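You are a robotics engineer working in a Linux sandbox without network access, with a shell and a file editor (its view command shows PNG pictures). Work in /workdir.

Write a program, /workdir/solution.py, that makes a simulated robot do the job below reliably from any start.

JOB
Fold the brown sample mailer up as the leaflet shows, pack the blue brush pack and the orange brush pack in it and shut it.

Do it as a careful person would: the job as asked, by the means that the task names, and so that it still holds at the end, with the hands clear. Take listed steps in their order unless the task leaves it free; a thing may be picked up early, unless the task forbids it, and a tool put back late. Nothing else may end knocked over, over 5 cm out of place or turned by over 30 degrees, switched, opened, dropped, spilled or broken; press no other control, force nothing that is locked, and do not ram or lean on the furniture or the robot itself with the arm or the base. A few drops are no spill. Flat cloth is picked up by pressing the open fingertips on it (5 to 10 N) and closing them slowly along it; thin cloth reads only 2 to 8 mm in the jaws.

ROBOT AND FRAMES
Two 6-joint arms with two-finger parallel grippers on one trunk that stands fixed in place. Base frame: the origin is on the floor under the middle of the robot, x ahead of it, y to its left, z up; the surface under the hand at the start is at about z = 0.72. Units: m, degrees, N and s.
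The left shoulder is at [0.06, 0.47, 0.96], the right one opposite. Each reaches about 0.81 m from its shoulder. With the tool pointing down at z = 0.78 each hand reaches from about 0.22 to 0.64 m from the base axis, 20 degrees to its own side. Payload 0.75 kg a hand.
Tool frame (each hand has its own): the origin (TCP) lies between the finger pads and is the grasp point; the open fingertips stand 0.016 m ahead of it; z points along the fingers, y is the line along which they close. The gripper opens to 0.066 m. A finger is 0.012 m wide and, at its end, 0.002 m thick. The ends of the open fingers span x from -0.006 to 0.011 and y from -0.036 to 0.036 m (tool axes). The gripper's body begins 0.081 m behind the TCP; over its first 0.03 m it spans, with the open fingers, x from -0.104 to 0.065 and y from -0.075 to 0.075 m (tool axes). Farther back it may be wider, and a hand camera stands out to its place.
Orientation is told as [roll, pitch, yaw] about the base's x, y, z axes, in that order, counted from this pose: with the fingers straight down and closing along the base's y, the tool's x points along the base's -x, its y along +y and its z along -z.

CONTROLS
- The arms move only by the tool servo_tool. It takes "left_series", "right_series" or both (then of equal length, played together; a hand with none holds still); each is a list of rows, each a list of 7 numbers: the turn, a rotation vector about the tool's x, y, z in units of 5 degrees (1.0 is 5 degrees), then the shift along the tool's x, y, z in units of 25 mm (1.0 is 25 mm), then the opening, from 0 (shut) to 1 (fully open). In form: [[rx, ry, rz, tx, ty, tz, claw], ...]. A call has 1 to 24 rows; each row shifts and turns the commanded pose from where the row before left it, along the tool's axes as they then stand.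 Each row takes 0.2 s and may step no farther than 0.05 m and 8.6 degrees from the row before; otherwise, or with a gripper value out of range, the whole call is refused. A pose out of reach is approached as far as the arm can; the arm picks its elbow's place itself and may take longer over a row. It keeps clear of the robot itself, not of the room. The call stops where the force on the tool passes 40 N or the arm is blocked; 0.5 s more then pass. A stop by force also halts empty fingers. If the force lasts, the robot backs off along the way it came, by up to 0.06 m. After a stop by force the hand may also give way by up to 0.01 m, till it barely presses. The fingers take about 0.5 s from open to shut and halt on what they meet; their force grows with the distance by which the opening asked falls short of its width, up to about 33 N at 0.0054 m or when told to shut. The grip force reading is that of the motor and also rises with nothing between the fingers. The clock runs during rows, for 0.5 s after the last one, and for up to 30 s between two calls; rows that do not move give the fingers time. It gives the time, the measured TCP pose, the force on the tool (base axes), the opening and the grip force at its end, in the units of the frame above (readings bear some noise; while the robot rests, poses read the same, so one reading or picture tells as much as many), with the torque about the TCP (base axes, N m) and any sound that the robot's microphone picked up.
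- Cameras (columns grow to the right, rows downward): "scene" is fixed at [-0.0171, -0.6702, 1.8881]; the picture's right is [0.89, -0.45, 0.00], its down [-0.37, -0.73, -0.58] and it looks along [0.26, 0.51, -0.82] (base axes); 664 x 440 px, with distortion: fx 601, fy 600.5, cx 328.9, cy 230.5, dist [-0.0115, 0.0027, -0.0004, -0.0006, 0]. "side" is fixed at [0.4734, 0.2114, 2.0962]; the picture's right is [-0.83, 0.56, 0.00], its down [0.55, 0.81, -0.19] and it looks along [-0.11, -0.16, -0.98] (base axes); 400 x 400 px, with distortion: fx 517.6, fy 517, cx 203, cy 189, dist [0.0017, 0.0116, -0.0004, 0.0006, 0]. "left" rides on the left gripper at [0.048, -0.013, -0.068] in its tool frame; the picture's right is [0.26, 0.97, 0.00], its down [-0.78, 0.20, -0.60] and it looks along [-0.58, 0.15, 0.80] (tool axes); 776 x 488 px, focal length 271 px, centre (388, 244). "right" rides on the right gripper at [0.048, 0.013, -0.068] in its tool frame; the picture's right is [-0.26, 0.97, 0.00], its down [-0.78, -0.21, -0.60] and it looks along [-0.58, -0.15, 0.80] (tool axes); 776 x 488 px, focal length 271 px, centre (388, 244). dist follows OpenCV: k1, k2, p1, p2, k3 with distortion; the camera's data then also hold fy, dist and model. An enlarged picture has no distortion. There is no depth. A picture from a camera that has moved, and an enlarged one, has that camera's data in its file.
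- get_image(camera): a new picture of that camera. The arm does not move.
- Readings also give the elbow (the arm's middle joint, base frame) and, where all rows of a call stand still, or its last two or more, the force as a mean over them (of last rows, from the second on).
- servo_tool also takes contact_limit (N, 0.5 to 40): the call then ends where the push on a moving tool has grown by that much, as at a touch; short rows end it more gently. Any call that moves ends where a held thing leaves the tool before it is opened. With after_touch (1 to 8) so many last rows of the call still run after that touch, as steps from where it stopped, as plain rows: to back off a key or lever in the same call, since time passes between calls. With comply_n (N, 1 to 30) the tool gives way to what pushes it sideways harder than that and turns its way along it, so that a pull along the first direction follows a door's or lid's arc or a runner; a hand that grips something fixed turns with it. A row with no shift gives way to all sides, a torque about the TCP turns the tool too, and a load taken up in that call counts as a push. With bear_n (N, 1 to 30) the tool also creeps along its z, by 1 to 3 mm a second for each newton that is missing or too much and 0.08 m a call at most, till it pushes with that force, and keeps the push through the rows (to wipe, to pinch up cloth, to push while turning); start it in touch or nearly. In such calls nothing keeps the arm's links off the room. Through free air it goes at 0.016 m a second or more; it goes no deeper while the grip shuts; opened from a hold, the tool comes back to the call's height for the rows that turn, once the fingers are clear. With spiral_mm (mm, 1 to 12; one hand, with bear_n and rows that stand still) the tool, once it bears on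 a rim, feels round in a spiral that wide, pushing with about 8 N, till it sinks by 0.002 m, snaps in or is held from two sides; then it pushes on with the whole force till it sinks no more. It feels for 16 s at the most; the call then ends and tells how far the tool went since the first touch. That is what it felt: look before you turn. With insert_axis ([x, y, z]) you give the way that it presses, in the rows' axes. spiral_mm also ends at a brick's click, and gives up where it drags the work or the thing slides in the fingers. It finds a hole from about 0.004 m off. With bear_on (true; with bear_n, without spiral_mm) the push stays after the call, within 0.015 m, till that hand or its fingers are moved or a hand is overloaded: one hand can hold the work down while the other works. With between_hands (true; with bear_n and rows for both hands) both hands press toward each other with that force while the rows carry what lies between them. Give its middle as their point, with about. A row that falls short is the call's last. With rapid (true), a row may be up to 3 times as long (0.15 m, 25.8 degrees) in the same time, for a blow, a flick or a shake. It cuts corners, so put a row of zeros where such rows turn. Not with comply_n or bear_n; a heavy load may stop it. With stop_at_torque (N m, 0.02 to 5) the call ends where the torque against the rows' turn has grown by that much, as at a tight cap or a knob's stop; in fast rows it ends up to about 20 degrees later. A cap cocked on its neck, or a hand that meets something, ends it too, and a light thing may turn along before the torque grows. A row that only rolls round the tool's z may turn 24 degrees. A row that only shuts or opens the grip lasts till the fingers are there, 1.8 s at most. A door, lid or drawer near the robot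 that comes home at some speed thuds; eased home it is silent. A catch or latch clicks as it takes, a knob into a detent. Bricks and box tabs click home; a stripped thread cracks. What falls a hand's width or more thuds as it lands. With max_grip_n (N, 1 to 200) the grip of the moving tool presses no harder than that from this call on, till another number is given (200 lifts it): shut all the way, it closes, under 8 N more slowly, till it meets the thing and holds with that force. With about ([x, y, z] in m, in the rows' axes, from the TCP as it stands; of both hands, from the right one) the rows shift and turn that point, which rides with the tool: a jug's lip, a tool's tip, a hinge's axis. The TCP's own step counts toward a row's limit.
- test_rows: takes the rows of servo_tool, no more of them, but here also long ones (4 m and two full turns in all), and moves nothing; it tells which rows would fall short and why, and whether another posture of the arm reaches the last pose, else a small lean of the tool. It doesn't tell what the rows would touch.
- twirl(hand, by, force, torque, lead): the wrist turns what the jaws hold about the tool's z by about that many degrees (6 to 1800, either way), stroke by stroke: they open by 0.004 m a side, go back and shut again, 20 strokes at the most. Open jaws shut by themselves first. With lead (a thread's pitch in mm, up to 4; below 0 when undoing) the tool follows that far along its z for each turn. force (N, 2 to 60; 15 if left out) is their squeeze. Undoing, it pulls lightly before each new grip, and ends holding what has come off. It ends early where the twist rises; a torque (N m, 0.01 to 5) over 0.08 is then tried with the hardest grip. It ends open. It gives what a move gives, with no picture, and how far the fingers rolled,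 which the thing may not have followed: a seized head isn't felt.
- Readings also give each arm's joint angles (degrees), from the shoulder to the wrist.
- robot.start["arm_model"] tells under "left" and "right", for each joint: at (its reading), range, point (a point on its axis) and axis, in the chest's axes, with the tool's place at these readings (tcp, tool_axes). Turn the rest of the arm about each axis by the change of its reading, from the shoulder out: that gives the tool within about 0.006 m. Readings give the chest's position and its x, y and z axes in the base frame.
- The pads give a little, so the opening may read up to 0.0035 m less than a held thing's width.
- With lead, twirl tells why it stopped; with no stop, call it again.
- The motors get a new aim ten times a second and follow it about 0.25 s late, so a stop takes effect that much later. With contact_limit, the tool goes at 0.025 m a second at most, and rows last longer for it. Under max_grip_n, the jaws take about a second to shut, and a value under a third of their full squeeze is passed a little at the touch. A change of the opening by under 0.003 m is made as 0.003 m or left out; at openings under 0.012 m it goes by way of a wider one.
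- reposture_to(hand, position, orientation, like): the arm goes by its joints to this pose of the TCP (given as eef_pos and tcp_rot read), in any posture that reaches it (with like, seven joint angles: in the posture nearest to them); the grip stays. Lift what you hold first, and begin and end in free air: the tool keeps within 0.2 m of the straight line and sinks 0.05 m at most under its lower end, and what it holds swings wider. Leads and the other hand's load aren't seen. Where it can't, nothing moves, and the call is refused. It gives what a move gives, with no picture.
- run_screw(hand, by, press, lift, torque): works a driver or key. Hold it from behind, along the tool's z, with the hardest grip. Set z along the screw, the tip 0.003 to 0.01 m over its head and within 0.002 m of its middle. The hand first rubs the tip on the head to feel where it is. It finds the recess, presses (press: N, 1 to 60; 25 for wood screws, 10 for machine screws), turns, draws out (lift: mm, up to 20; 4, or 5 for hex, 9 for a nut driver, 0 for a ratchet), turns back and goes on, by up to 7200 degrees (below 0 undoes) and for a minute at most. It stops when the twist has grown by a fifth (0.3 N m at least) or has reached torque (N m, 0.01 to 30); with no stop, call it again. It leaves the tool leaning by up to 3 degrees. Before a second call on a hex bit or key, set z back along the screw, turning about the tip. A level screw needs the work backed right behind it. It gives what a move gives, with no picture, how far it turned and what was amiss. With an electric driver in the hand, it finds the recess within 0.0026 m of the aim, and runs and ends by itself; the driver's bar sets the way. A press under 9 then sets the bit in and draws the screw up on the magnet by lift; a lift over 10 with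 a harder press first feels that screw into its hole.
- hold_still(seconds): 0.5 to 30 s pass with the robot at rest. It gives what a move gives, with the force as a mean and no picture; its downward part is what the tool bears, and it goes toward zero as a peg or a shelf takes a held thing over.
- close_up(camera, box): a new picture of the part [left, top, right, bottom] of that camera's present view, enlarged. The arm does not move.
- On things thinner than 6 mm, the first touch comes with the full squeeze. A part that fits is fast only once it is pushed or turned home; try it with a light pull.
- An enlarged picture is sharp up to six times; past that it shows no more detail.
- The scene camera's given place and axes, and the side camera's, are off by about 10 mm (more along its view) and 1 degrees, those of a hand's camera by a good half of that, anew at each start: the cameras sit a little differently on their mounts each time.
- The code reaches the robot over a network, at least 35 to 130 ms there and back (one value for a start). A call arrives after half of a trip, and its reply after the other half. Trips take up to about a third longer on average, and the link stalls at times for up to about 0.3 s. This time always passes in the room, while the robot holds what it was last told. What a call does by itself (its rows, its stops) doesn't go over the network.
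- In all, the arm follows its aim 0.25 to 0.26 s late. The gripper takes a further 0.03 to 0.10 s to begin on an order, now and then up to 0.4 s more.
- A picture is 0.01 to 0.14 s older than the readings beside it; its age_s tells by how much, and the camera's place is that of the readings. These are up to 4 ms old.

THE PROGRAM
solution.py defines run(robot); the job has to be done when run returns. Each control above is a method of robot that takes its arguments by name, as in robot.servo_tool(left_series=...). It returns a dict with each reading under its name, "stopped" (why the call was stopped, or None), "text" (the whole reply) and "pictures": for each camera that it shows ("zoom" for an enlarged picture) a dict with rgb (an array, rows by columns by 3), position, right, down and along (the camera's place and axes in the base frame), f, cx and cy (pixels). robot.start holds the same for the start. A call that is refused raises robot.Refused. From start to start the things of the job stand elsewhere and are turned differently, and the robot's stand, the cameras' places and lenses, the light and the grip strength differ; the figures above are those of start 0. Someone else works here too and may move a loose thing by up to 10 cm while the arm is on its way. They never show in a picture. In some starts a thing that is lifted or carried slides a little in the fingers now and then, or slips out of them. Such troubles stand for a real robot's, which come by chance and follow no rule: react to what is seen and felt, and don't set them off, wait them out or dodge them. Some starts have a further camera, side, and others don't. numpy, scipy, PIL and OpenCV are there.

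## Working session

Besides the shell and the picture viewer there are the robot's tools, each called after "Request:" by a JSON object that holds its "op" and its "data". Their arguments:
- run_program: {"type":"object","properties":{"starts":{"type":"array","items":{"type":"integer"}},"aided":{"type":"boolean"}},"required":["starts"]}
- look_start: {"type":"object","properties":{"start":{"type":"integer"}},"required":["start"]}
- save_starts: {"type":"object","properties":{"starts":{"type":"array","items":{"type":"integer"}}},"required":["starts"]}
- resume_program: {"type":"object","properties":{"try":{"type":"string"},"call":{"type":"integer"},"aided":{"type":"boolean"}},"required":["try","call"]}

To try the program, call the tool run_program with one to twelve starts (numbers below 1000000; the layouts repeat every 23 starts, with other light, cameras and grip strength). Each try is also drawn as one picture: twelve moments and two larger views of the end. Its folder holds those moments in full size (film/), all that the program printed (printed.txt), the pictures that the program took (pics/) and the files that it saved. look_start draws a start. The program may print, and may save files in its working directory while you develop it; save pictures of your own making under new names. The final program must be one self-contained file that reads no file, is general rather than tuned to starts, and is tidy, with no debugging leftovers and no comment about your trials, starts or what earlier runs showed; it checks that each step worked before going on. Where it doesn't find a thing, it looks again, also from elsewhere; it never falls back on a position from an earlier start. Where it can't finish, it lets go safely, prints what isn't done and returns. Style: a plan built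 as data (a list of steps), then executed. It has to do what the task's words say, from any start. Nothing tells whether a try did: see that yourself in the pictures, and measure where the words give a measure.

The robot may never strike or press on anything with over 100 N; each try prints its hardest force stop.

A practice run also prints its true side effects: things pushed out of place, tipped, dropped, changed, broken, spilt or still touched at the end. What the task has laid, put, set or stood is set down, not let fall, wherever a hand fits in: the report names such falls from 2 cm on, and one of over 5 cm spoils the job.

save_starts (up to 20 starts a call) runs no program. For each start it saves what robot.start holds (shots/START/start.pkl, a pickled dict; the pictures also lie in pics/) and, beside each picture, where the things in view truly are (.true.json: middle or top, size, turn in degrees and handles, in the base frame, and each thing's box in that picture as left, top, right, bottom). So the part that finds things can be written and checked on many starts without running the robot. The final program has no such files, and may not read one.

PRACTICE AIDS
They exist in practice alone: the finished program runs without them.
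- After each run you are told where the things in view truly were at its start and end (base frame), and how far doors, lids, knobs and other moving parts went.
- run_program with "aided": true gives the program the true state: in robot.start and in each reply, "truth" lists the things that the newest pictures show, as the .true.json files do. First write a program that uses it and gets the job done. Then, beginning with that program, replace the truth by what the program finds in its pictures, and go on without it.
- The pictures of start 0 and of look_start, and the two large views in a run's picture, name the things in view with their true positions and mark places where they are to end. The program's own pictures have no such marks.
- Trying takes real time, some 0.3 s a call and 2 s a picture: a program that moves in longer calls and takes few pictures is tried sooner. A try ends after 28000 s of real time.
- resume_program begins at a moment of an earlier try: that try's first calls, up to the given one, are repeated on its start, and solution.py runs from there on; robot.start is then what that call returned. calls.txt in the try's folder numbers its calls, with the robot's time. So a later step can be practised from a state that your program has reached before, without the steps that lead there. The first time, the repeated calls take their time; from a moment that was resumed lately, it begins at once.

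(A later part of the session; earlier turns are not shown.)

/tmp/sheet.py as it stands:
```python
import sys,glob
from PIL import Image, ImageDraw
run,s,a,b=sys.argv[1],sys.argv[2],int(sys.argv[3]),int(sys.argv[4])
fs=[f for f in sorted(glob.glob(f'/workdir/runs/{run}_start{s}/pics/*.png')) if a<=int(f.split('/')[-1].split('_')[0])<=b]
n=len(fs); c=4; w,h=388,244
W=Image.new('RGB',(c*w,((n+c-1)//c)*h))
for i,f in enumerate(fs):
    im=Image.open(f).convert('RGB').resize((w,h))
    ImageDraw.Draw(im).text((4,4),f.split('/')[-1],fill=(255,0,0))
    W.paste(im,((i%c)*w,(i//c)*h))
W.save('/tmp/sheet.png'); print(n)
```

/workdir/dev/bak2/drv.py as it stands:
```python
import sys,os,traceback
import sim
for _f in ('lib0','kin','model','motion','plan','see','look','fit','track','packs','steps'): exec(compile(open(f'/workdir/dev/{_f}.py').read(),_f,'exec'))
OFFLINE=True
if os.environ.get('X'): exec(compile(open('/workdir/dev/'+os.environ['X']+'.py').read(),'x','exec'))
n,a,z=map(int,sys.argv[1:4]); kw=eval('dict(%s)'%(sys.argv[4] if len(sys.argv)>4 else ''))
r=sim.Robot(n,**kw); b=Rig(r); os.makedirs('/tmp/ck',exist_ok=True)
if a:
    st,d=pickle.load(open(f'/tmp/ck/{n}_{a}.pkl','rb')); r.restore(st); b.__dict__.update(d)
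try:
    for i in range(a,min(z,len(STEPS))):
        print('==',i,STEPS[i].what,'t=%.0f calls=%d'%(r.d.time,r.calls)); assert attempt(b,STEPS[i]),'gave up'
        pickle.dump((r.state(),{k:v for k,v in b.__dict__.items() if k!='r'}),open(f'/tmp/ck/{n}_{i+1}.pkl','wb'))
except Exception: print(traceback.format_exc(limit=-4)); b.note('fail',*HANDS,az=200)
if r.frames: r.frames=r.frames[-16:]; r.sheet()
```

```bash
cd /workdir/dev; cat motion.py plan.py kin.py
```

```text
## Moving the arms
# Each joint's sag under gravity (degrees per N m), its play by friction (degrees) and how that grows with the load.
SAG=np.array([0,0.2,0.13,0.3,0.3,0]); PLAY=np.array([0.19,0.45,0.1,0.22,0.27,0.22]); PLAY_LOAD=np.array([0,0.1,0.1,0,0,0])
# Each joint's stiffness (N m per degree).
KP=np.array([2.7,4.8,4.5,1.5,2.8,0.5])
# The place and axes of each hand's camera in its tool frame.
MOUNT={'left':(np.array([0.0475,-0.0126,-0.0687]),ex([-0.5440,-0.4179,1.2643])),'right':(np.array([0.0475,0.0126,-0.0674]),ex([-0.4483,-0.5819,1.7593]))}
# The joints' ranges (degrees).
LOW,HIGH=np.array([-170,-100,25,-171,-101,-171]),np.array([170,67,170,170,123,171])
HANDS=('left','right'); SIDE={'left':1,'right':-1}; OTHER={'left':'right','right':'left'}; TABLE=0.72
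class Short(Exception):
    """a move or a check fell short"""
class NoWay(Short):
    """a hand cannot reach its work where the mailer lies"""
def load(h,q,F):
    """the joint torques that a force at the fingertips needs"""
    p,R,J=fk(h,q,True); p=p+R[:,2]*0.016
    return np.array([np.cross(ax,p-o)@F for o,ax in J])
def attitude(body,mount):
    """the tool's axes, from the directions toward its body and toward its motor"""
    z=-unit(body); x=-unit(mount-z*np.dot(mount,z)); return np.stack([x,np.cross(z,x),z],1)
class Arm:
    """one arm's readings, calibration, goal and state of friction"""
    def __init__(s,h): s.h=h; s.cal=np.zeros(12); s.side=np.zeros(6); s.offset=np.array([0,0.15,-0.1,0,0,0]); s.bear=np.zeros(3); s.shots=[]; s.cast=None
    def read(s,r):
        """take this arm's readings from a reply"""
        h=s.h; s.rp,s.rR=np.array(r[h+'_eef_pos']),rpy2R(r[h+'_tcp_rot']); told=np.delete(r[h+'_joint angles'],2); s.q=ik(h,s.rp,s.rR,told[4]<0)
        if abs(told[4])<6 or s.q is None or abs(s.q-told).max()>3: s.q=told
        s.width=r[h+'_grip_width']*1000
    @property
    def pose(s):
        """the tool's place and axes by the calibrated joints"""
        return fk(s.h,s.q+s.cal[:6])
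    def camera(s,q=None):
        """the axes and place of the hand's camera"""
        p,R=fk(s.h,(s.q if q is None else q)+s.cal[:6]); return R@ex(s.cal[6:9])@MOUNT[s.h][1],p+R@(MOUNT[s.h][0]+s.cal[9:12])
    def joints(s,p,R,near):
        """the joint angles for a pose that lie nearest to others"""
        Q=[q-s.cal[:6] for q in (ik(s.h,p,R,flip) for flip in (False,True)) if q is not None]
        if not Q: raise Short('out of reach for the %s arm'%s.h)
        q=min(Q,key=lambda q:np.abs(q-near).sum())
        if (q<LOW-[3,3,7,3,3,3]).any() or (q>HIGH+2).any(): raise Short('the %s arm is at a joint limit'%s.h)
        return q
    def between(s,start,end,u):
        """joint angles on the straight way between two poses; a nearly straight wrist turns evenly instead"""
        (p,R,_,q),(p1,R1,_,q1)=start,end; even=q+(q1-q)*u; p=p+(p1-p)*u
        if q[4]*q1[4]>0 and min(abs(q[4]),abs(q1[4]))>15 and abs(q1-q)[3]<60: return s.joints(p,R@ex(rv(R.T@R1)*u),even)
        for _ in range(2):
            at,_,J=fk(s.h,even+s.cal[:6],True); even[:3]+=np.degrees(np.linalg.lstsq(np.array([np.cross(ax,at-o) for o,ax in J[:3]]).T,p-at,rcond=0.05)[0])
        return even
    def order(s,q):
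        """the joint angles to ask for, so that the soft joints come to rest at these"""
        g=gravity(s.h,q); return q-SAG*g-s.offset+(PLAY+PLAY_LOAD*abs(g))*s.side+load(s.h,q,s.bear)/KP
class Rig:
    """the robot, and what is known about the mailer, the packs and the tray"""
    def __init__(s,robot):
        s.r=robot; s.M=s.c=s.ang=s.seen=None; s.tray=s.leaflet=s.span=None; s.holder=s.load=s.target=None; s.astray=s.shut=False; s.heard=''; s.attempt=0; s.latched=set(); s.packs={}; s.arm={h:Arm(h) for h in HANDS}; s.take(robot.start)
        for a in s.arm.values(): a.claw=min(66,a.width); a.goal=a.pose; a.qg=a.q.copy(); a.cmd=(a.rp,a.rR); a.qc=a.q.copy()
    def take(s,r):
        """take in a reply's readings and sounds"""
        s.last=r; s.heard+=''.join(re.findall('heard.*',r['text']))
        for a in s.arm.values(): a.read(r)
        s.upd(r)
    def swing(s,h,q,depth=0):
        """go straight to these joint angles"""
        a=s.arm[h]; a.side=np.clip(a.side+(q-a.q)/0.5,-1,1); a.bear=np.zeros(3)
        try: s.aim(h,a.order(q))
        except s.r.Refused as why:
            s.note('   refused %s'%why)
            if depth>1: raise Short(str(why))
            s.swing(h,(a.q+q)/2,depth+1); s.swing(h,q,depth+1)
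        a.goal=fk(h,q+a.cal[:6]); a.qg=q
    def aim(s,h,q):
        """reposture to a joint order"""
        a=s.arm[h]; p,R=fk(h,q); s.take(s.r.reposture_to(hand=h,position=p.tolist(),orientation=R2rpy(R).tolist(),like=[*q[:2],0,*q[2:]])); a.cmd=p,R; a.qc=q
    def send(s,orders,rest=2,resume=True,**kw):
        """play each hand's list of joint orders and openings as servo rows; all lists are of one length"""
        hands=list(orders); steps=list(zip(*orders.values())); steps+=steps[-1:]*rest
        while steps:
            ser={h:[] for h in hands}; owner=[]; cmd={h:s.arm[h].cmd for h in hands}
            for i,step in enumerate(steps):
                ends={h:fk(h,q) for h,(q,_) in zip(hands,step)}
                n=int(1+max(max(np.linalg.norm(p-cmd[h][0])/0.046,np.linalg.norm(rv(cmd[h][1].T@R))/0.143) for h,(p,R) in ends.items()))
                if len(owner)+n>24: break
                for h,(q,c) in zip(hands,step):
                    (p,R),(p1,R1)=cmd[h],ends[h]; turn=rv(R.T@R1)/n
                    for _ in range(n):
                        ser[h].append(np.round([*np.degrees(turn)/5,*R.T@(p1-p)/n/0.025,np.clip(c/66,0,1)],7).tolist()); R=R@ex(turn)
                cmd=ends; owner+=[i]*n
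            before={h:(a.rp,a.rR) for h,a in s.arm.items() if h not in hands}
            s.take(s.r.servo_tool(**{h+'_series':v for h,v in ser.items()},**kw)); why=s.last['stopped']; done=owner[-1]
            if why:
                row=re.search(r'row (\d+)',why); done=owner[min(int(row[1]),len(owner))-1] if row else done
            for h,(q,c) in zip(hands,steps[done]): a=s.arm[h]; a.cmd=cmd[h]; a.claw=c; a.qc=q
            if why and 'held thing left' in why:
                steps=steps[done:]*resume
                for h,pose in before.items(): a=s.arm[h]; a.cmd=pose; s.send({h:[(a.qc,a.claw)]},rest=0)
                for h in hands: s.aim(h,s.arm[h].qc)
            elif why or 'out of reach' in s.last['text']: raise Short(why or 'out of reach')
            else: steps=steps[done+1:]
    def move(s,h,way,step=0.01,ang=4,free=False,other=None,**options):
        """go straight through waypoints (position, axes, opening and perhaps joint angles); the other hand may go along"""
        paths={h:way,**({OTHER[h]:other} if other else {})}; tracks={h:[] for h in paths}; at={h:(*s.arm[h].goal,s.arm[h].claw,s.arm[h].qg) for h in paths}
        for points in zip(*paths.values()):
            to={h:(*w[:3],s.arm[h].joints(*w[:2],w[3] if len(w)>3 else at[h][3])) for h,w in zip(paths,points)}
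            n=int(1+max(max(np.linalg.norm(p1-p)/step,np.degrees(np.linalg.norm(rv(R.T@R1)))/ang,abs(c1-c)/2000/step,abs(q1-q).max()/10) for (p,R,c,q),(p1,R1,c1,q1) in zip(at.values(),to.values())))
            for h in paths:
                tracks[h]+=[(s.arm[h].between(at[h],to[h],u),at[h][2]+(to[h][2]-at[h][2])*u) for u in np.arange(1,n+1)/n]
            at=to
        orders={h:[] for h in paths}
        for h in paths:
            a=s.arm[h]; was=a.qg if a.bear.any() else a.q; a.goal=at[h][:2]; a.qg=at[h][3]
            for q,c in tracks[h]:
                a.side=np.clip(a.side+(q-was)/0.1,-1,1); was=q; orders[h].append((a.order(q),c))
        s.send(orders,**options)
        if free: a.offset+=0.3*np.clip(a.q-a.qg,-0.4,0.4)*(abs(a.side)>0.99)
    def here(s,h,shift=(0,0,0),back=0,width=None):
        """a waypoint beside the present one: shifted (mm, mailer axes) and drawn back along the fingers"""
        a=s.arm[h]; p,R=a.goal; return p+(s.M@shift-R[:,2]*back)/1000,R,a.claw if width is None else width
    def settle(s,h,within=0.001):
        """correct what the hand lacks of its goal in free air"""
        for _ in range(4):
            if np.linalg.norm(s.arm[h].pose[0]-s.arm[h].goal[0])>within: s.move(h,[s.here(h)],free=True)
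    def bear(s,h,force):
        """from the next move on, bear down with about this force"""
        s.arm[h].bear=-force*UPWARD
    def press(s,h,force,tries=5):
        """lean on what the fingertips meet, with about this force (base axes)"""
        a=s.arm[h]; a.bear=np.array(force,float)
        for _ in range(tries):
            was=a.pose[0]; a.side=np.clip(load(h,a.q,a.bear)/0.4,-1,1); s.send({h:[(a.order(a.q),a.claw)]}); a.goal=a.pose; a.qg=a.q.copy()
            if (a.pose[0]-was)@unit(force)<0.0006: break
    def finger(s,h,way):
        """where the tip of the finger on that side is (mm, mailer frame)"""
        a=s.arm[h]; p,R=a.pose; return (p+R@[0.004,np.sign(R[:,1]@s.M@way)*a.width/2000,0.016]-s.c)@s.M*1000
    def jaws(s,h,width,force=200):
        """open or shut the jaws to a width (mm)"""
        a=s.arm[h]; s.send({h:[(a.qc,width)]},max_grip_n=force)
    def wait(s,t):
        """hold still"""
        s.take(s.r.hold_still(seconds=t))
    def tip(s,P,body,mount,width=0,finger=None):
        """a waypoint with the fingertips, or the finger on one side, at P (mm, mailer frame)"""
        R=s.M@attitude(body,np.array(mount,float)); side=0 if finger is None else np.sign(R[:,1]@s.M@finger)
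        return s.c+(s.M@P-R@[4,side*width/2,16])/1000,R,width
    def on(s,panel,angles,P,body,mount,width=0,finger=None):
        """the same, given in a panel's own flat coordinates"""
        Rs,ts=panel_frames(angles); R,t=Rs[NAMES.index(panel)],ts[NAMES.index(panel)]
        return s.tip(R@P+t*1000,R@body,R@mount,width,None if finger is None else R@finger)
## Choosing the hands' poses
# For each panel, how far (mm) a point of the flat blank lies outside it.
OUTSIDE=np.array([distance_transform_edt(m==0) for m in MASKS],np.float32)
def edges(*spans,step=14):
    """points along the edges of a box"""
    G=np.stack(np.meshgrid(*[np.linspace(a,b,max(2,int((b-a)/step)+1)) for a,b in spans],indexing='ij'),-1); k=np.zeros(G.shape[:3],int)
    k[[0,-1]]+=1; k[:,[0,-1]]+=1; k[:,:,[0,-1]]+=1; return G[k>=2]
def hand_points(h,width=0):
    """points on the surface of a hand, the fingers first (mm, tool frame)"""
    y=-13*SIDE[h]; P=[edges((-30,30),(-76,76),(-100,-70)),edges((-104,-30),(-24,24),(-135,-81)),edges((30,66),(y-14,y+14),(-95,-72)),edges((-30,30),(-40,40),(-280,-130),step=30)]
    for t in np.arange(78,21,-8):
        x0,x1,y=[np.interp(t,[0,20,56,66],v) for v in ((-1,-9,-24,-28),(9,16,30,34),(2,10.6,26,26))]; P.insert(0,[(x,s*(y+width/2),16-t) for x in (x0,4,x1) for s in (1,-1)])
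    return np.vstack(P)
def clearance(P,angles,pushed=(),nearest=24,spare=5):
    """how far sets of points (mm, mailer frame) keep from the raised panels, and how deep they reach through the pushed one"""
    Rs,ts=panel_frames(angles); d=P[...,2].copy(); through=np.zeros(len(P))
    for n,R,t,out in zip(NAMES,Rs,ts*1000,OUTSIDE):
        if R[2,2]>0.99 and t[2]<8 and n not in pushed: continue
        q=(P-t)@R; u=q[...,:2]+[130,240]; c=np.clip(u,0,[419,479]); beside=out[c[...,0].astype(int),c[...,1].astype(int)]+np.abs(u-c).sum(-1)
        if n in pushed: through=np.maximum(through,np.where((beside<2)&(q[...,2]<12),q[...,2]+2,0).max(1))
        else:
            d=np.minimum(d,np.hypot(beside,q[...,2])+np.where(np.arange(P.shape[1])<nearest,spare,0))
            depth=np.where(beside<1,q[...,2],0)[:,nearest:]; through=np.maximum(through,np.minimum(depth.max(1),-depth.min(1)))
    return d.min(-1),np.maximum(through,0)
def heights(b,P):
    """how high points (mm, mailer frame) lie above the table, or above the packs on the tray"""
    q=(P@b.M.T/1000+b.c-[*b.tray[:2],0])@ex([0,0,b.tray[2]])
    return P[...,2]-24*(abs(q[...,:2])<[0.09,0.1]).all(-1)
def edge_gap(p,R,angles):
    """how far the cut edges keep from the body of hands at these poses (mm, mailer frame)"""
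    Rs,ts=panel_frames(angles); E=(np.einsum('nij,nj->ni',Rs[S_PANEL],S_POINT)+ts[S_PANEL])[S_HINGE<0][::2]*1000; q=(E[E[:,2]>12]-p[:,None])@R
    return np.min([np.linalg.norm(np.maximum(abs(q-middle)-half,0),axis=-1).min(1,initial=99) for middle,half in (((0,0,-85),(30,76,15)),((48,0,-84),(18,27,12)),((-67,0,-108),(37,24,27)),((0,0,-190),(30,40,90)))],axis=0)
def ikv(h,p,R,flip):
    """joint angles for rows of poses"""
    sg=SIDE[h]; w=p-HAND*R[:,:,2]-[.06,.47*sg,.96]
    az=np.arctan2(w[:,1],w[:,0]); r=np.hypot(w[:,0],w[:,1]); c=(r*r+w[:,2]**2-UP*UP-FORE*FORE)/(2*UP*FORE); e=np.arccos(np.clip(c,-1,1)); a=np.arctan2(r,w[:,2])-np.arctan2(FORE*np.sin(e),UP+FORE*np.cos(e))
    Q=Rot.from_euler('ZY',np.stack([az,a+e],1)).as_matrix().transpose(0,2,1)@R
    q6=np.arccos(np.clip(Q[:,2,2],-1,1)); q5=np.arctan2(Q[:,1,2],Q[:,0,2]); q7=np.arctan2(Q[:,2,1],-Q[:,2,0])
    if flip: q5,q6,q7=q5-np.copysign(np.pi,q5),-q6,q7-np.copysign(np.pi,q7)
    return np.degrees(np.stack([-sg*az,a,e,-sg*q5,q6,-q7*sg],1))+[0,-BEND,BEND,0,0,0]
# The corners of a gripper's body (m, tool frame).
BODY=np.array([(x,y,-70) for x in (-30,30) for y in (-76,76)]+[(-104,y,-85) for y in (-24,24)]+[(66,y,-72) for y in (-27,27)]+[(x,y,-130) for x in (-35,35) for y in (-40,40)])/1000
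def room(b,h,p,R):
    """joint angles for poses, in both postures of the wrist, and how many degrees they have to spare"""
    q=np.vstack([ikv(h,p,R,flip) for flip in (False,True)])-b.arm[h].cal[:6]; p,R=fkv(h,q)[:2]; B=p[:,None]+BODY@R.transpose(0,2,1)
    return q,np.minimum.reduce([(q-LOW).min(1),(HIGH-q).min(1),600*np.maximum(B[...,0]-0.179,B[...,2]-0.855).min(1)])
def room_near(b,h,p,R,near):
    """the same, in whichever posture lies nearer to given joint angles"""
    q,spare=room(b,h,p,R); own=np.arange(len(q)); other=np.roll(own,len(p)); k=np.where(np.abs(q-near).sum(1)<np.abs(q[other]-near).sum(1),own,other)
    return q[k],spare[k]
def tilted(t,az):
    """a turn that tilts the vertical by t degrees toward an azimuth"""
    return ex(np.radians(t)*np.array([-sin(az),cos(az),0]))
# Attitudes of a hand that points more or less downward.
ATTITUDES=np.array([tilted(t,az)@attitude(UPWARD,np.array([cos(r),sin(r),0])) for t in range(0,66,8) for az in np.linspace(0,360,int(30*sin(t))+1,endpoint=False) for r in range(0,360,20)])
def steer(b,h,stations,keep=600,rigid=False,holding=False,turn=50):
    """for each station (poses, opening, angles, pushed panel, dislike) pick the pose that keeps the hand clear and the joints free"""
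    p,R=b.arm[OTHER[h]].goal; other=cKDTree(((p-b.c)*1000+hand_points(OTHER[h],b.arm[OTHER[h]].claw)@R.T)@b.M); trail=[]
    for p,R,width,angles,pushed,dislike in stations:
        q,spare=room(b,h,p,R)
        if len(trail) in (0,len(stations)-1) and not holding: spare=np.min([spare]+[room_near(b,h,p+UPWARD*up-R[:,:,2]*0.033,R,q)[1] for up in (0,0.07)],axis=0)
        q,spare,i=q[spare>0],spare[spare>0],np.nonzero(spare>0)[0]%len(p)
        if not len(i): raise NoWay('no way for the %s hand'%h)
        each,k=np.unique(i,return_inverse=True); at,axes=(p[each]-b.c)@b.M*1000,b.M.T@R[each]; P=at[:,None]+hand_points(h,width)@axes.transpose(0,2,1)
        angles={**b.ang,**angles}; gap,through=clearance(P,angles,pushed); apart=other.query(P[:,::3],distance_upper_bound=60)[0].min(1)
        for sway in angles.get('sway',(0,)): gap=np.minimum(gap,edge_gap(at,axes,{**angles,'back':angles['back']+sway}))
        cost=(np.maximum(14-gap,0)/3)**2+(through/2)**2+(np.maximum(14-heights(b,P[:,24:]).min(1),0)/1.2)**2+(np.maximum(30-apart,0)/4)**2
        cost=cost[k]+(np.maximum(12-spare,0)/4)**2+(dislike+np.zeros(len(p)))[i]
        if trail:
            links=total[:,None]+(((last[:,None]-q[None]).astype(np.float32)/20)**2).sum(-1)+1e3*(faced.reshape(-1,9)@R[i].reshape(-1,9).T<1+2*cos(turn)-1e-3)+1e4*(rigid*(trail[-1][0][:,None]!=i)|(abs(last[:,None,3]-q[:,3])>turn+70))
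            came=links.argmin(0); cost=cost+links.min(0)
        else: came=i*0; cost=cost+(((b.arm[h].qg-q)/(3 if holding else 150))**2).sum(-1)
        best=np.argsort(cost)[:keep]; total,last,faced=cost[best],q[best],R[i[best]]; trail.append((i[best],came[best],last))
    if total[0]>1e4: raise NoWay('no way for the %s hand'%h)
    j=0; way=[]
    for (i,came,q),st in zip(trail[::-1],stations[::-1]): way.insert(0,(st[0][i[j]],st[1][i[j]],st[2],q[j])); j=came[j]
    b.steered(h,stations,way,total[0])
    return way
def poke(b,P,angles,pushed,dislike=0):
    """a station for the shut fingertips at P, in any attitude"""
    R=b.M@ATTITUDES; return b.c+(b.M@P-R@[4,0,16])/1000,R,0,angles,pushed,dislike
def point(panel,angles,P):
    """a panel's flat point in the mailer frame (mm)"""
    Rs,ts=panel_frames(angles); i=NAMES.index(panel); return Rs[i]@P+ts[i]*1000
def leaned(b,P,body,across,width,angles,pushed=(),most=40,dislike=0,scale=25,pivot=0,step=8):
    """a station for the finger on the side 'across' at P; the hand may lean about the line along which it closes"""
    across=unit(across); leans=np.arange(-most,most+1,step); side=np.cross(body,across); turns=[ex(across*np.radians(t)) for t in leans]
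    ws=[b.tip(P-pivot*side*(side@turn@body),turn@body,turn@side*m,width,across) for turn in turns for m in (1,-1)]
    return np.array([w[0] for w in ws]),np.array([w[1] for w in ws]),width,angles,pushed,np.repeat((leans/scale)**2,2)+dislike
def carried(b,station,route):
    """the stations that one becomes as the mailer follows a route"""
    p,R=station[:2]
    return [(c+(p-b.c)@b.M@M.T,M@b.M.T@R,0,dict.fromkeys(HINGES,0),(),0) for M,c in map(turned,route)]
## The arms' kinematics
# Lengths of the upper arm, the forearm and the hand; the upper arm is cranked by BEND degrees.
UP,FORE,HAND=np.hypot(.3,.06),.3,.1997
BEND=np.degrees(np.arctan2(.06,.3))
def ik(h,p,R,flip=False):
    """the six joint angles for a pose, with the wrist flipped or not; None if out of reach"""
    sg=1 if h=='left' else -1
    w=np.asarray(p)-HAND*R[:,2]-[.06,.47*sg,.96]
    az=np.arctan2(w[1],w[0]); r=np.hypot(w[0],w[1]); d=np.hypot(r,w[2])
    c=(d*d-UP*UP-FORE*FORE)/(2*UP*FORE)
    if abs(c)>1: return None
    e=np.arccos(c); a=np.arctan2(r,w[2])-np.arctan2(FORE*np.sin(e),UP+FORE*np.cos(e))
    F=ex([0,0,az])@ex([0,a+e,0])
    Q=F.T@R
    q6=np.arccos(np.clip(Q[2,2],-1,1)); q5=np.arctan2(Q[1,2],Q[0,2]); q7=np.arctan2(Q[2,1],-Q[2,0])
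    if flip: q5,q6,q7=q5-np.copysign(np.pi,q5),-q6,q7-np.copysign(np.pi,q7)
    return np.array([-sg*np.degrees(az),np.degrees(a)-BEND,np.degrees(e)+BEND,-sg*np.degrees(q5),np.degrees(q6),-np.degrees(q7)*sg])
def fk(h,q,full=False):
    """the tool's place and axes for joint angles; if asked, also a point on each joint's axis and its direction"""
    sg=1 if h=='left' else -1; a=np.radians(q); p=np.array([.06,.47*sg,.96]); R=np.eye(3); J=[]
    for ax,ang,off in (((0,0,-sg),a[0],(0,0,0)),((0,1,0),a[1],(.06,0,.3)),((0,1,0),a[2],(0,0,.3)),((0,0,-sg),a[3],(0,0,0)),((0,1,0),a[4],(0,0,HAND)),((0,0,-sg),a[5],(0,0,0))):
        J.append((p,R@ax)); R=R@ex(np.array(ax)*ang); p=p+R@off
    return (p,R,J) if full else (p,R)
def gravity(h,q):
    """torque of gravity about each joint"""
    p,R,J=fk(h,q,True); sh,el,wr=J[1][0],J[2][0],J[4][0]
    mass=[(0.79,sh+(el-sh)*0.68,1),(0.32,el+(wr-el)*0.35,2),(0.41,el+(wr-el)*0.84,3),(0.115,wr+R[:,2]*0.047,4),(0.6,p+R@[-0.012,0,-0.095],5)]
    return np.array([sum(m*np.cross(c-o,[0,0,-9.81])@ax for m,c,k in mass if k>=j) for j,(o,ax) in enumerate(J)])
```

```bash
cd /workdir; for s in 118 137 126 120 130 128 125; do echo == $s; grep -B1 -E '^  ' runs/060_start$s/printed.txt | grep -v '^--' | cut -c1-220; done; cat dev/all.sh; cat dev/drv.py
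```

```text
== 118
turn the left front ear in
  stopped: no way for the right hand
  stopped: no way for the right hand
  stopped: no way for the right hand
== 137
turn the left front ear in
  stopped: no way for the right hand
raise the left outer wall
  stopped: the front wall is not in the jaws
roll the right wall in
  stopped: out of reach for the right arm
  stopped: out of reach for the right arm
== 126
pack the blue brush pack
  stopped: the blue brush pack is not in the jaws
== 120
fold the front wall up
  stopped: stopped in row 4 (left hand): the force on the tool passed its limit at 40 N (the readings are from after the stop); the commanded pose is now the measured one
bring the mailer near
  stopped: the mailer has been moved
== 130
fold the front wall up
  stopped: stopped in row 3 (left hand): the force on the tool passed its limit at 40 N (the readings are from after the stop); the commanded pose is now the measured one
== 128
bring the mailer near
  stopped: the mailer has been moved
== 125
bring the mailer near
  stopped: it found no way there; nothing moved
#!/bin/bash
# all.sh from to "grep pattern" kw layouts...
a=$1; z=$2; pat=$3; kw=$4; shift 4; mkdir -p /tmp/out
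printf '%s\n' "$@" | OMP_NUM_THREADS=1 xargs -P${P:-2} -I{} sh -c "python3 drv.py {} $a $z '$kw' > /tmp/out/{}.txt 2>&1"
for n in "$@"; do
 if grep -qE "^fail" /tmp/out/$n.txt; then echo "$n: $(grep '^==' /tmp/out/$n.txt | tail -1 | cut -d' ' -f2-5) $(grep -E '^(Short|Runt|.*Error)' /tmp/out/$n.txt | tail -1 | cut -c1-90) $(grep -oE 'File "steps", line [0-9]+' /tmp/out/$n.txt | tail -1| cut -d' ' -f4)"; fi
 grep -E "^($pat)" /tmp/out/$n.txt | sed "s/^/$n: /;s/F\[[^]]*\]//" | cut -c1-${W:-130}; done; echo finished
import sys,os,traceback,time
import sim
for _f in ('lib0','kin','model','motion','plan','see','look','fit','track','packs','steps','aids'): exec(compile(open(f'/workdir/dev/{_f}.py').read(),_f,'exec'))
OFFLINE=True; EYES=os.environ.get('E'); CK=os.environ.get('CK','/tmp/ck'+'e'*bool(EYES)); EVENT=None
for _f in ['off']*(not EYES)+os.environ.get('X','').split(): exec(compile(open(f'/workdir/dev/{_f}.py').read(),_f,'exec'))
n,a,z=map(int,sys.argv[1:4]); kw=eval('dict(%s)'%(sys.argv[4] if len(sys.argv)>4 else ''))
r=sim.Robot(n,**kw); b=Rig(r); os.makedirs(CK,exist_ok=True); t0=time.time(); r.event=EVENT
if a:
    st,d=pickle.load(open(f'{CK}/{n}_{a}.pkl','rb')); r.restore(st); b.__dict__.update(d); b.seen=state_of(b)
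try:
    for i in range(a,min(z,len(PLAN))):
        b.tag=i; print('==',i,PLAN[i].what,'t=%.0f calls=%d real %.0f'%(r.d.time,r.calls,time.time()-t0),flush=True); assert attempt(b,PLAN[i]),'gave up'
        if not os.environ.get('NOSAVE'): pickle.dump((r.state(),{k:v for k,v in b.__dict__.items() if k!='r'}),open(f'{CK}/{n}_{i+1}.pkl','wb'))
except Exception: print(traceback.format_exc(limit=-4)); b.note('fail',*HANDS,az=200)
if r.frames: r.frames=r.frames[-16:]; r.sheet()
```

```bash
cd /workdir/dev; cat aids.py | cut -c1-260; cat off.py | cut -c1-220; cat track.py; ls /tmp/ck | wc -l
```

```text
import os,pickle
from PIL import Image
np.set_printoptions(precision=4,suppress=True,linewidth=160)
def odd(r):
    for l in r['text'].split('\n'):
        if not l.startswith(('left_','right_','clock','chest','left joints allow','right joints allow','stops so far')) and 'of its own' not in l: print('  !',l)
OFFLINE=False
LONG={'front':'front wall','back':'back wall','lid':'lid','tuck':'tuck flap'}
for n,s in (('L','left'),('R','right')):
    for k,v in dict(fear='front ear',bear='back ear',wing='lid wing',outer='outer wall',top='wall top',inner='inner wall').items(): LONG[k+n]=s+' '+v
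class Aids:
    def upd(s,r):
        s.__dict__.setdefault('T',{})
        for t in r.get('truth') or []: s.T[t['name'].replace('brown sample mailer','').strip()]=t
        if 'zoom' not in r['pictures'] and not any(h in r['pictures'] for h in HANDS) or r is s.r.start or r.get('stopped') or 'heard' in r['text']: odd(r)
    def truth(s):
        m=s.T['']; g=s.gauge
        return np.r_[(np.array(m['centre'][:2])+g[:2])*1000,(m['yaw']+90+g[2]+180)%360-180,[s.T[LONG[n]]['now'] if LONG[n] in s.T else 0 for n in HINGES]]
    gauge=np.zeros(3); tag=0; wanted=()
    def keep(s,view,cam):
        if OFFLINE:
            if os.environ.get('P'): Image.fromarray(view.rgb).save('/tmp/p%03d.png'%s.r.calls)
            return
        pickle.dump(dict(call=s.r.n,cam=cam,f=view.f,centre=view.centre,R=view.R,p=view.p,T=dict(s.T),tag=s.tag,wanted=s.wanted,gauge=s.gauge,arms={h:dict(q=a.q,cal=a.cal,width=a.width,cast=a.cast) for h,a in s.arm.items()},pose=pose_of(s),ang=dict(s.ang),seen
    def want(s,*w): s.wanted=w
    def compare(s):
        if '' not in s.T: return
        m=s.T['']; s.gauge=np.r_[(s.c-m['centre'])[:2],(np.degrees(rv(s.M)[2])-m['yaw']-90+180)%360-180]; print('   vs truth',(s.gauge*[1000,1000,1]).round(1))
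    def verdict(s,fit,x,wanted):
        head='   look#%d v%d hit %.2f/%d%s'%(getattr(s.r,'n',0),len(fit.views),fit.hits.mean() if len(fit.hits) else 0,len(fit.hits),'' if fit.good else ' BAD')
        moved=x[:3]-fit.prior[:3]; head+=' moved %s'%moved.round().astype(int)*bool((abs(moved)>[4,4,2]).any())
        if '' not in s.T: return print(head,*['%s=%.0f'%(n,v) for n,v,p in zip(HINGES,x[3:],fit.prior[3:]) if n in wanted or abs(v-p)>4])
        t=s.truth(); e=x[:19]-t; e[:2]=e[:2]@ex([0,0,t[2]*RAD])[:2,:2]; off=(abs(e[:3])>[3.5,3.5,1.8]).any() or any(abs(v)>5 for n,v in zip(HINGES,e[3:]) if n[:3] not in('top','inn'))
        print(head,'err',e[:3].round(1),*['%s %.0f%+.0f'%(n,a,v) for n,a,v in zip(HINGES,t[3:],e[3:]) if n in wanted or abs(v)>5],'OFF'*bool(off),s.wanted[0]*(s.wanted==('glance',)) if s.wanted else '')
    def found(s,name,pack,worth=0):
        if pack is None: return print('   %s not found %.2f'%(name[:6],worth))
        out='   %s at %s tilt %.0f %s %.2f'%(name[:6],((pack.centre-s.c)@s.M*1000).round(),np.degrees(np.arccos(min(1,pack.axes[2,2]))),'edge'*bool(pack.half[0]<10),worth)
        if name in s.T: t=s.T[name]; out+=' err %s yaw %.1f true tilt %.0f'%(((pack.centre-t['centre']-s.gauge*[1,1,0])@s.M*1000).round(),(np.degrees(np.arctan2(pack.axes[1,1],pack.axes[0,1]))-t['yaw']-s.gauge[2]+90)%180-90,t['tilt'])
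        print(out)
    def log(s,when,*what):
        if when: print(*what)
    def steered(b,h,stations,way,cost):
        print('   steer %.0f'%cost,*['(%.0f,%.0f,%.0f)'%(np.degrees(np.arccos(min(1,-R[2,2]))),np.degrees(np.arctan2(-R[1,2],-R[0,2])),np.degrees(np.arctan2(-R[1,0],-R[0,0]))) for R in [b.M.T@w[1] for w in way[::3]]])
        if os.environ.get('Q'):
            for st,(p,R,w,q) in zip(stations,way):
                at,ax=(p-b.c)@b.M*1000,b.M.T@R; P=(at+hand_points(h,w)@ax.T)[None]; A={**b.ang,**st[3]}; g,t=clearance(P,A,st[4]); print('     q',q.round().astype(int),'gap %.0f edge %.0f through %.0f low %.0f'%(g[0],edge_gap(at[None],ax[None],A)[0],t[0],P[0,2
    def st(s,h):
        a=s.arm[h]; p,R=a.pose; return '%s%s F%s w%.0f'%(h[0],((p+R@np.array([0.004,0,0.016])-s.c)@s.M*1000).round(0).astype(int),(np.array(s.last[h+'_wrist_force'])@s.M).round(0).astype(int),a.width)
    def angles(s):
        if '' not in s.T: return ''
        m=s.T['']; A={k:s.T[v]['now'] for k,v in LONG.items() if v in s.T}; old=getattr(s,'told',{}); ch={k:v for k,v in A.items() if abs(v-old.get(k,0))>0.9}; s.told={**old,**ch}
        return ' '.join('%s=%.0f'%kv for kv in ch.items())+' |m %s %.0f t%d'%(((np.array(m['centre'])+s.gauge*[1,1,0]-s.c)@s.M*1000).round().astype(int)[:2],(m['yaw']+90+s.gauge[2]-np.degrees(rv(s.M)[2])+180)%360-180,m['tilt'])
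    def note(s,tag,*hands,**view):
        if not hands and not view: return print(tag)
        print(tag,*[s.st(h) for h in hands],s.angles(),s.r.report() if OFFLINE else '')
        if view and OFFLINE: s.r.view(tag,**view)
    def fine(b,tag,h):
        n=h[0].upper(); print('   ',tag,b.st(h),*['%s=%.1f'%(k,b.T[LONG[k]]['now']) for k in ('front','back','fear'+n,'bear'+n,'outer'+n,'top'+n,'inner'+n) if LONG[k] in b.T],'g%.0f'%b.last[h+'_gripper_force'],b.r.report() if OFFLINE else '')
    def failed(b,why):
        import traceback
        print('   Short',type(why).__name__,why,[(f.name,f.lineno) for f in traceback.extract_tb(why.__traceback__)][1:])
        if b.c is not None: b.note('stopped',*HANDS,az=200)
for k,v in vars(Aids).items():
    if not k.startswith('__'): setattr(Rig,k,v)
"""truth instead of pictures, for quick offline checks"""
def look(b,h,*wanted,views=1):
    x=b.truth(); pose,b.ang=unpack(x); set_pose(b,pose); b.seen=x
def glance(b,h): pass
def snap(b,h): return None
def true_pack(b,name):
    B=b.r.d.body(name.split()[0]); return Pack(B.xpos.copy(),B.xmat.reshape(3,3)@ex([0,0,np.pi/2]),FLAT)
def fit_pack(b,views,name,rough): return 1,true_pack(b,name)
def locate_pack(b,h,name,near): b.packs[name]=true_pack(b,name); b.found(name,b.packs[name]); return b.packs[name]
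def survey(b):
    for h in HANDS: b.swing(h,np.r_[HOME[h],0,90,45]); b.jaws(h,66)
    look(b,0); t=b.T['black sample tray']; b.tray=np.array([*t['centre'][:2],np.radians(t['yaw'])]); note_room(b)
PLAN[0]=PLAN[0]._replace(act=survey)
## Looking at the mailer
def visible_edges(view,pose,angles):
    """the cut edges that this view shows against other parts of the mailer"""
    Rs,ts=panel_frames(angles); M,c=turned(pose); W=board_points(pose,angles,S_PANEL,S_POINT)
    return view.free(W)&(S_HINGE<0)&~hidden((W-c)@M,(view.p-c)@M,Rs,ts,S_PANEL,0.004)
def preview(b,h,q):
    """a small empty view from these joint angles, with what the robot would hide"""
    a=b.arm[h]; view=View(dict(rgb=np.zeros((163,259,3),np.uint8),f=271/3,cx=388/3,cy=244/3),*a.camera(q))
    for P in arm_parts(a,q)[:4]+arm_parts(b.arm[OTHER[h]]): view.fill(view.blind,P,1)
    return view
def best_view(b,h,wanted,known,used):
    """the joint angles from which a picture tells most about the mailer's place and the wanted hinges"""
    a=b.arm[h]; x=state_of(b); pose,angles=unpack(x); points=lambda x:board_points(*unpack(x),S_PANEL,S_POINT); W=points(x)
    moves=np.stack([points(x+d)-W for d in np.eye(len(x))*0.1],1)/0.1; ahead=board_points(pose,angles,S_PANEL,S_POINT+S_DIR*0.001)
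    targets=[b.c+UPWARD*0.03]+[W[S_PANEL==NAMES.index(n)].mean(0) for n in wanted]
    Q=viewpoints(b,h,targets,(0.16,0.2,0.25,0.3),400); Q=Q[(gaps(b,h,Q,66)>28)&np.all([np.abs(Q-q).max(1)>18 for q in [np.full(6,999)]+used],axis=0)][:140]; care=np.array([1,1,2]+[0.3*(n in wanted) for n in HINGES])**2; options=[]
    for q in Q:
        view=preview(b,h,q); uv=view.pixels(W); along=view.pixels(ahead)-uv; size=np.linalg.norm(along,axis=1)[:,None]+1e-9; normal=along[:,::-1]*[1,-1]/size
        mask=silhouette(view,pose,angles); outer=np.minimum(view.at(mask,uv+2.5*normal),view.at(mask,uv-2.5*normal))<0.3
        weight=visible_edges(view,pose,angles)*np.where(outer,1,0.3)*np.sqrt(np.minimum(size[:,0]/0.4,1))
        turns=np.stack([np.cross(d,W-view.p)*0.003 for d in np.eye(3)]+[W*0+d*0.0007 for d in np.eye(3)],1)
        J=((view.pixels(W[:,None]+0.1*np.concatenate([moves,turns],1))-uv[:,None])*normal[:,None]).sum(-1)*10*weight[:,None]
        info=J.T@J+block_diag(known,np.eye(6)); spread=np.linalg.inv(info)[:-6,:-6]
        options.append(np.sqrt(care@np.diag(spread))+0.0012*np.abs((q-a.qg)*[2,2,2,1,1,1]).max())
    if not options: raise Short('the %s camera finds no viewpoint'%h)
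    return Q[np.argmin(options)]
def gaze(b,h,P,distances,earlier=()):
    """take a picture from where the hand's camera looks down on most of these points, away from earlier views"""
    a=b.arm[h]; Q=viewpoints(b,h,[P.mean(0)],distances,600); Q=Q[gaps(b,h,Q,66)>(30 if a.shots else 50)][:200]; worth=[]
    for q in Q:
        view=preview(b,h,q); apart=min([np.linalg.norm(view.p-v.p) for v in earlier]+[0.15])
        worth.append(100*view.shows(P,pose_of(b),b.ang).mean()+40*unit(view.p-P.mean(0))[2]+200*apart-0.04*np.abs((q-a.qg)*[2,2,2,1,1,1]).max())
    for q in Q[np.argsort(worth)[::-1][:4]]:
        try: travel(b,h,q,66)
        except Short: continue
        return snap(b,h)
    raise Short('the %s camera finds no viewpoint'%h)
def patch(centre,half,height=TABLE):
    """a grid of points round a place"""
    return block(*[c+np.linspace(-r,r,7) for c,r in zip(centre,half)],[height])
def latched_hinges(b):
    """the hinges that the finished side walls hold fast"""
    return [k+h[0].upper() for h in b.latched for k in ('outer','top','inner','fear','bear')]+['front','back']*bool(b.latched)
def spreads(b,wanted=()):
    """how far the state may lie from the expected one"""
    loose=dict(back=7,front=4,bearL=5,bearR=5)
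    return np.r_[6,6,3,[1 if n in latched_hinges(b) else 10 if n in wanted else loose.get(n,3) for n in HINGES]]
def look(b,h,*wanted,views=1):
    """take pictures till the mailer's place and the wanted hinges are known"""
    prior,spread=state_of(b),spreads(b,wanted); known=np.diag(1/spread**2); seen,used=[],[]; b.want(*wanted)
    free=sorted((n for n in HINGES if n not in latched_hinges(b)),key=lambda n:n not in wanted); before=np.r_[prior[:3],b.seen[3:]]; found=False
    limits=np.r_[1.5,1.5,0.8,[2.2 if n in wanted and n in free and not n.startswith(('top','inner','lid')) else 99 for n in HINGES]]
    for _ in range(views+3):
        used.append(best_view(b,h,wanted,known,used))
        try: travel(b,h,used[-1],66)
        except Short: continue
        seen.append(snap(b,h)); fit=Fit(seen,prior,spread); x=fit.solve(free,before,*[b.seen]*found)
        if not fit.good:
            seen.append(gaze(b,h,patch(b.c,(0.18,0.22),TABLE+0.04),(0.4,0.46,0.52),seen)); spread[:3]=60,60,20
            fit=Fit(seen,prior,spread); x=fit.search(free,before)
        b.verdict(fit,x,wanted)
        if not fit.good: continue
        pose,b.ang=unpack(x); set_pose(b,pose); b.seen=x[:19]; known=np.linalg.inv(fit.vague); found=True
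        if len(seen)>=views and (np.diag(fit.vague)<limits**2).all(): break
    if not found: raise Short('the mailer is not to be seen')
def glance(b,h):
    """make sure, from where the hand is, that the mailer is still in its place"""
    b.want('glance'); prior=state_of(b); fit=Fit([snap(b,h)],prior,spreads(b)); x=fit.solve(()); b.verdict(fit,x,())
    if len(fit.hits)>40 and (fit.hits.mean()<0.5 or (abs(x[:3]-prior[:3])>[6,8,4]).any()): raise Short('the mailer has been moved')
570
```

```bash
cd /workdir; python3 /tmp/sheet.py 060 118 235 400; awk '{print $1,$2,$4}' runs/060_start118/calls.txt | sed -n 1,3p
```

```text
24
1 1.4 reposture_to
2 2.6 servo_tool
3 4.2 reposture_to
```

View /tmp/sheet.png

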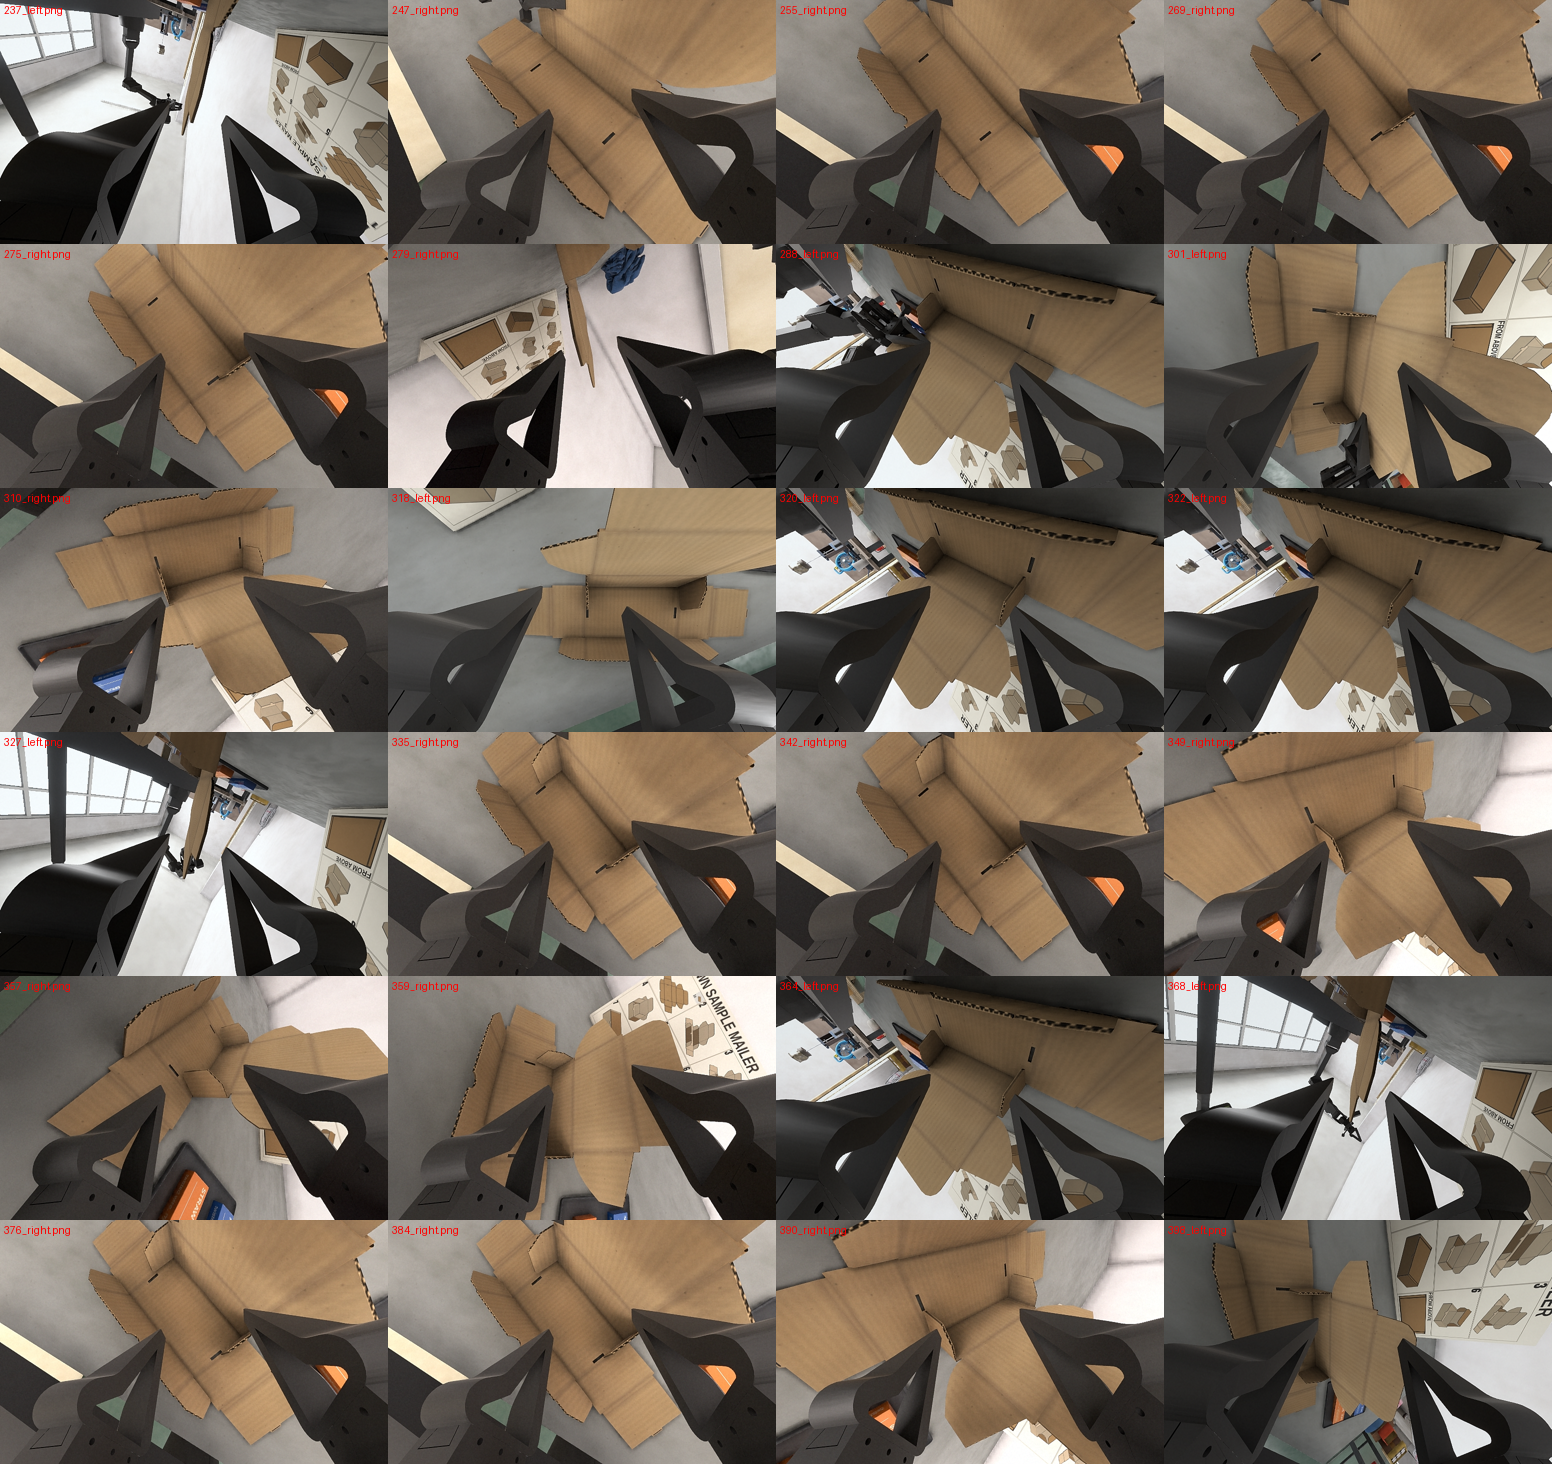

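```bash
cd /workdir/dev; time ./all.sh 0 17 "==|   place|  stopped|  not yet|   Short" "mu_f=0.9,mu_c=0.7,mu_t=0.6" 3 22 | cut -c1-150
```

```text
3: == 0 find the mailer and the tray t=0 calls=1 real 0
3: == 1 fold the front wall up t=5 calls=5 real 1
3:    place [0.345 0.23  0.   ] spare [6.]
3:    place [0.345 0.23  0.   ] spare [6.]
3: == 2 lift a back ear t=104 calls=61 real 24
3: == 3 raise the back wall t=135 calls=78 real 29
3: == 4 crease the back wall t=167 calls=89 real 34
3: == 5 bring the mailer near t=200 calls=103 real 40
3:    place [  0.38    0.17  -27.002] spare [29. 13. 11. 20.]
3:    place [  0.38    0.17  -27.002] spare [29. 13. 11. 20.]
3: == 6 turn the right back ear in t=224 calls=115 real 46
3: == 7 turn the left back ear in t=244 calls=123 real 55
3:    place [  0.38    0.17  -27.002] spare [29. 13. 11. 20.]
3: == 8 turn the left front ear in t=285 calls=142 real 73
3: == 9 shift the mailer for its right side t=319 calls=159 real 90
3:    place [0.335 0.23  0.   ] spare [13.  9. 14. 20.]
3: == 10 turn the right front ear in t=339 calls=170 real 96
3: == 11 raise the right outer wall t=361 calls=178 real 102
3: == 12 draw the mailer near t=383 calls=188 real 106
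3:    place [0.34 0.09 3.  ] spare [15. 20. 14.]
3: == 13 raise the left outer wall t=389 calls=191 real 109
3: == 14 roll the left wall in t=427 calls=211 real 115
3: == 15 roll the right wall in t=470 calls=232 real 129
3: == 16 make room for packing t=528 calls=262 real 144
3:    place [0.355 0.15  3.   ] spare [23. 19.]
22: == 0 find the mailer and the tray t=0 calls=1 real 0
22: == 1 fold the front wall up t=5 calls=5 real 1
22:    place [ 0.355  0.27  -3.   ] spare [13.]
22:    place [ 0.355  0.27  -3.   ] spare [13.]
22: == 2 lift a back ear t=81 calls=45 real 17
22: == 3 raise the back wall t=114 calls=62 real 22
22: == 4 crease the back wall t=146 calls=74 real 27
22: == 5 bring the mailer near t=180 calls=88 real 33
22:    place [  0.36    0.15  -36.003] spare [34. 18.  4. 26.]
22:    place [  0.36    0.15  -36.003] spare [34. 18.  4. 26.]
22: == 6 turn the right back ear in t=205 calls=101 real 41
22: == 7 turn the left back ear in t=225 calls=108 real 50
22:    place [  0.38    0.18  -36.003] spare [30. 12.  6. 21.]
22:    Short Short force [('hold_by', 247), ('take_lid', 219), ('approach', 15), ('move', 115), ('send', 99)]
22:   stopped: force
22:    place [  0.38    0.18  -36.003] spare [30. 12.  6. 21.]
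22: == 8 turn the left front ear in t=274 calls=134 real 71
22:    Short NoWay no way for the right hand [('hold_by', 247), ('take_front', 207), ('steer', 63)]
22:   stopped: no way for the right hand
22:    place [  0.38    0.18  -36.003] spare [30. 12.  6. 21.]
22:    place [  0.38    0.18  -36.003] spare [30. 12.  6. 21.]
22:    Short Short the left arm is at a joint limit [('hold_by', 243), ('let_go', 238), ('leave', 18), ('move', 105), ('joints', 4
22:   stopped: the left arm is at a joint limit
22: == 9 shift the mailer for its right side t=340 calls=170 real 94
22:    place [0.33 0.27 0.  ] spare [10.  3. 11. 14.]
22: == 10 turn the right front ear in t=360 calls=181 real 100
22: == 11 raise the right outer wall t=382 calls=189 real 107
22: == 12 draw the mailer near t=405 calls=199 real 111
22:    place [0.335 0.13  3.   ] spare [12. 17.  7.]
22: == 13 raise the left outer wall t=411 calls=202 real 113
22: == 14 roll the left wall in t=449 calls=221 real 119
22: == 15 roll the right wall in t=492 calls=242 real 133
22: == 16 make room for packing t=552 calls=273 real 147
22:    place [0.355 0.15  3.   ] spare [23. 19.]
finished
real	2m30.146s
user	4m35.850s
sys	0m11.183s
```

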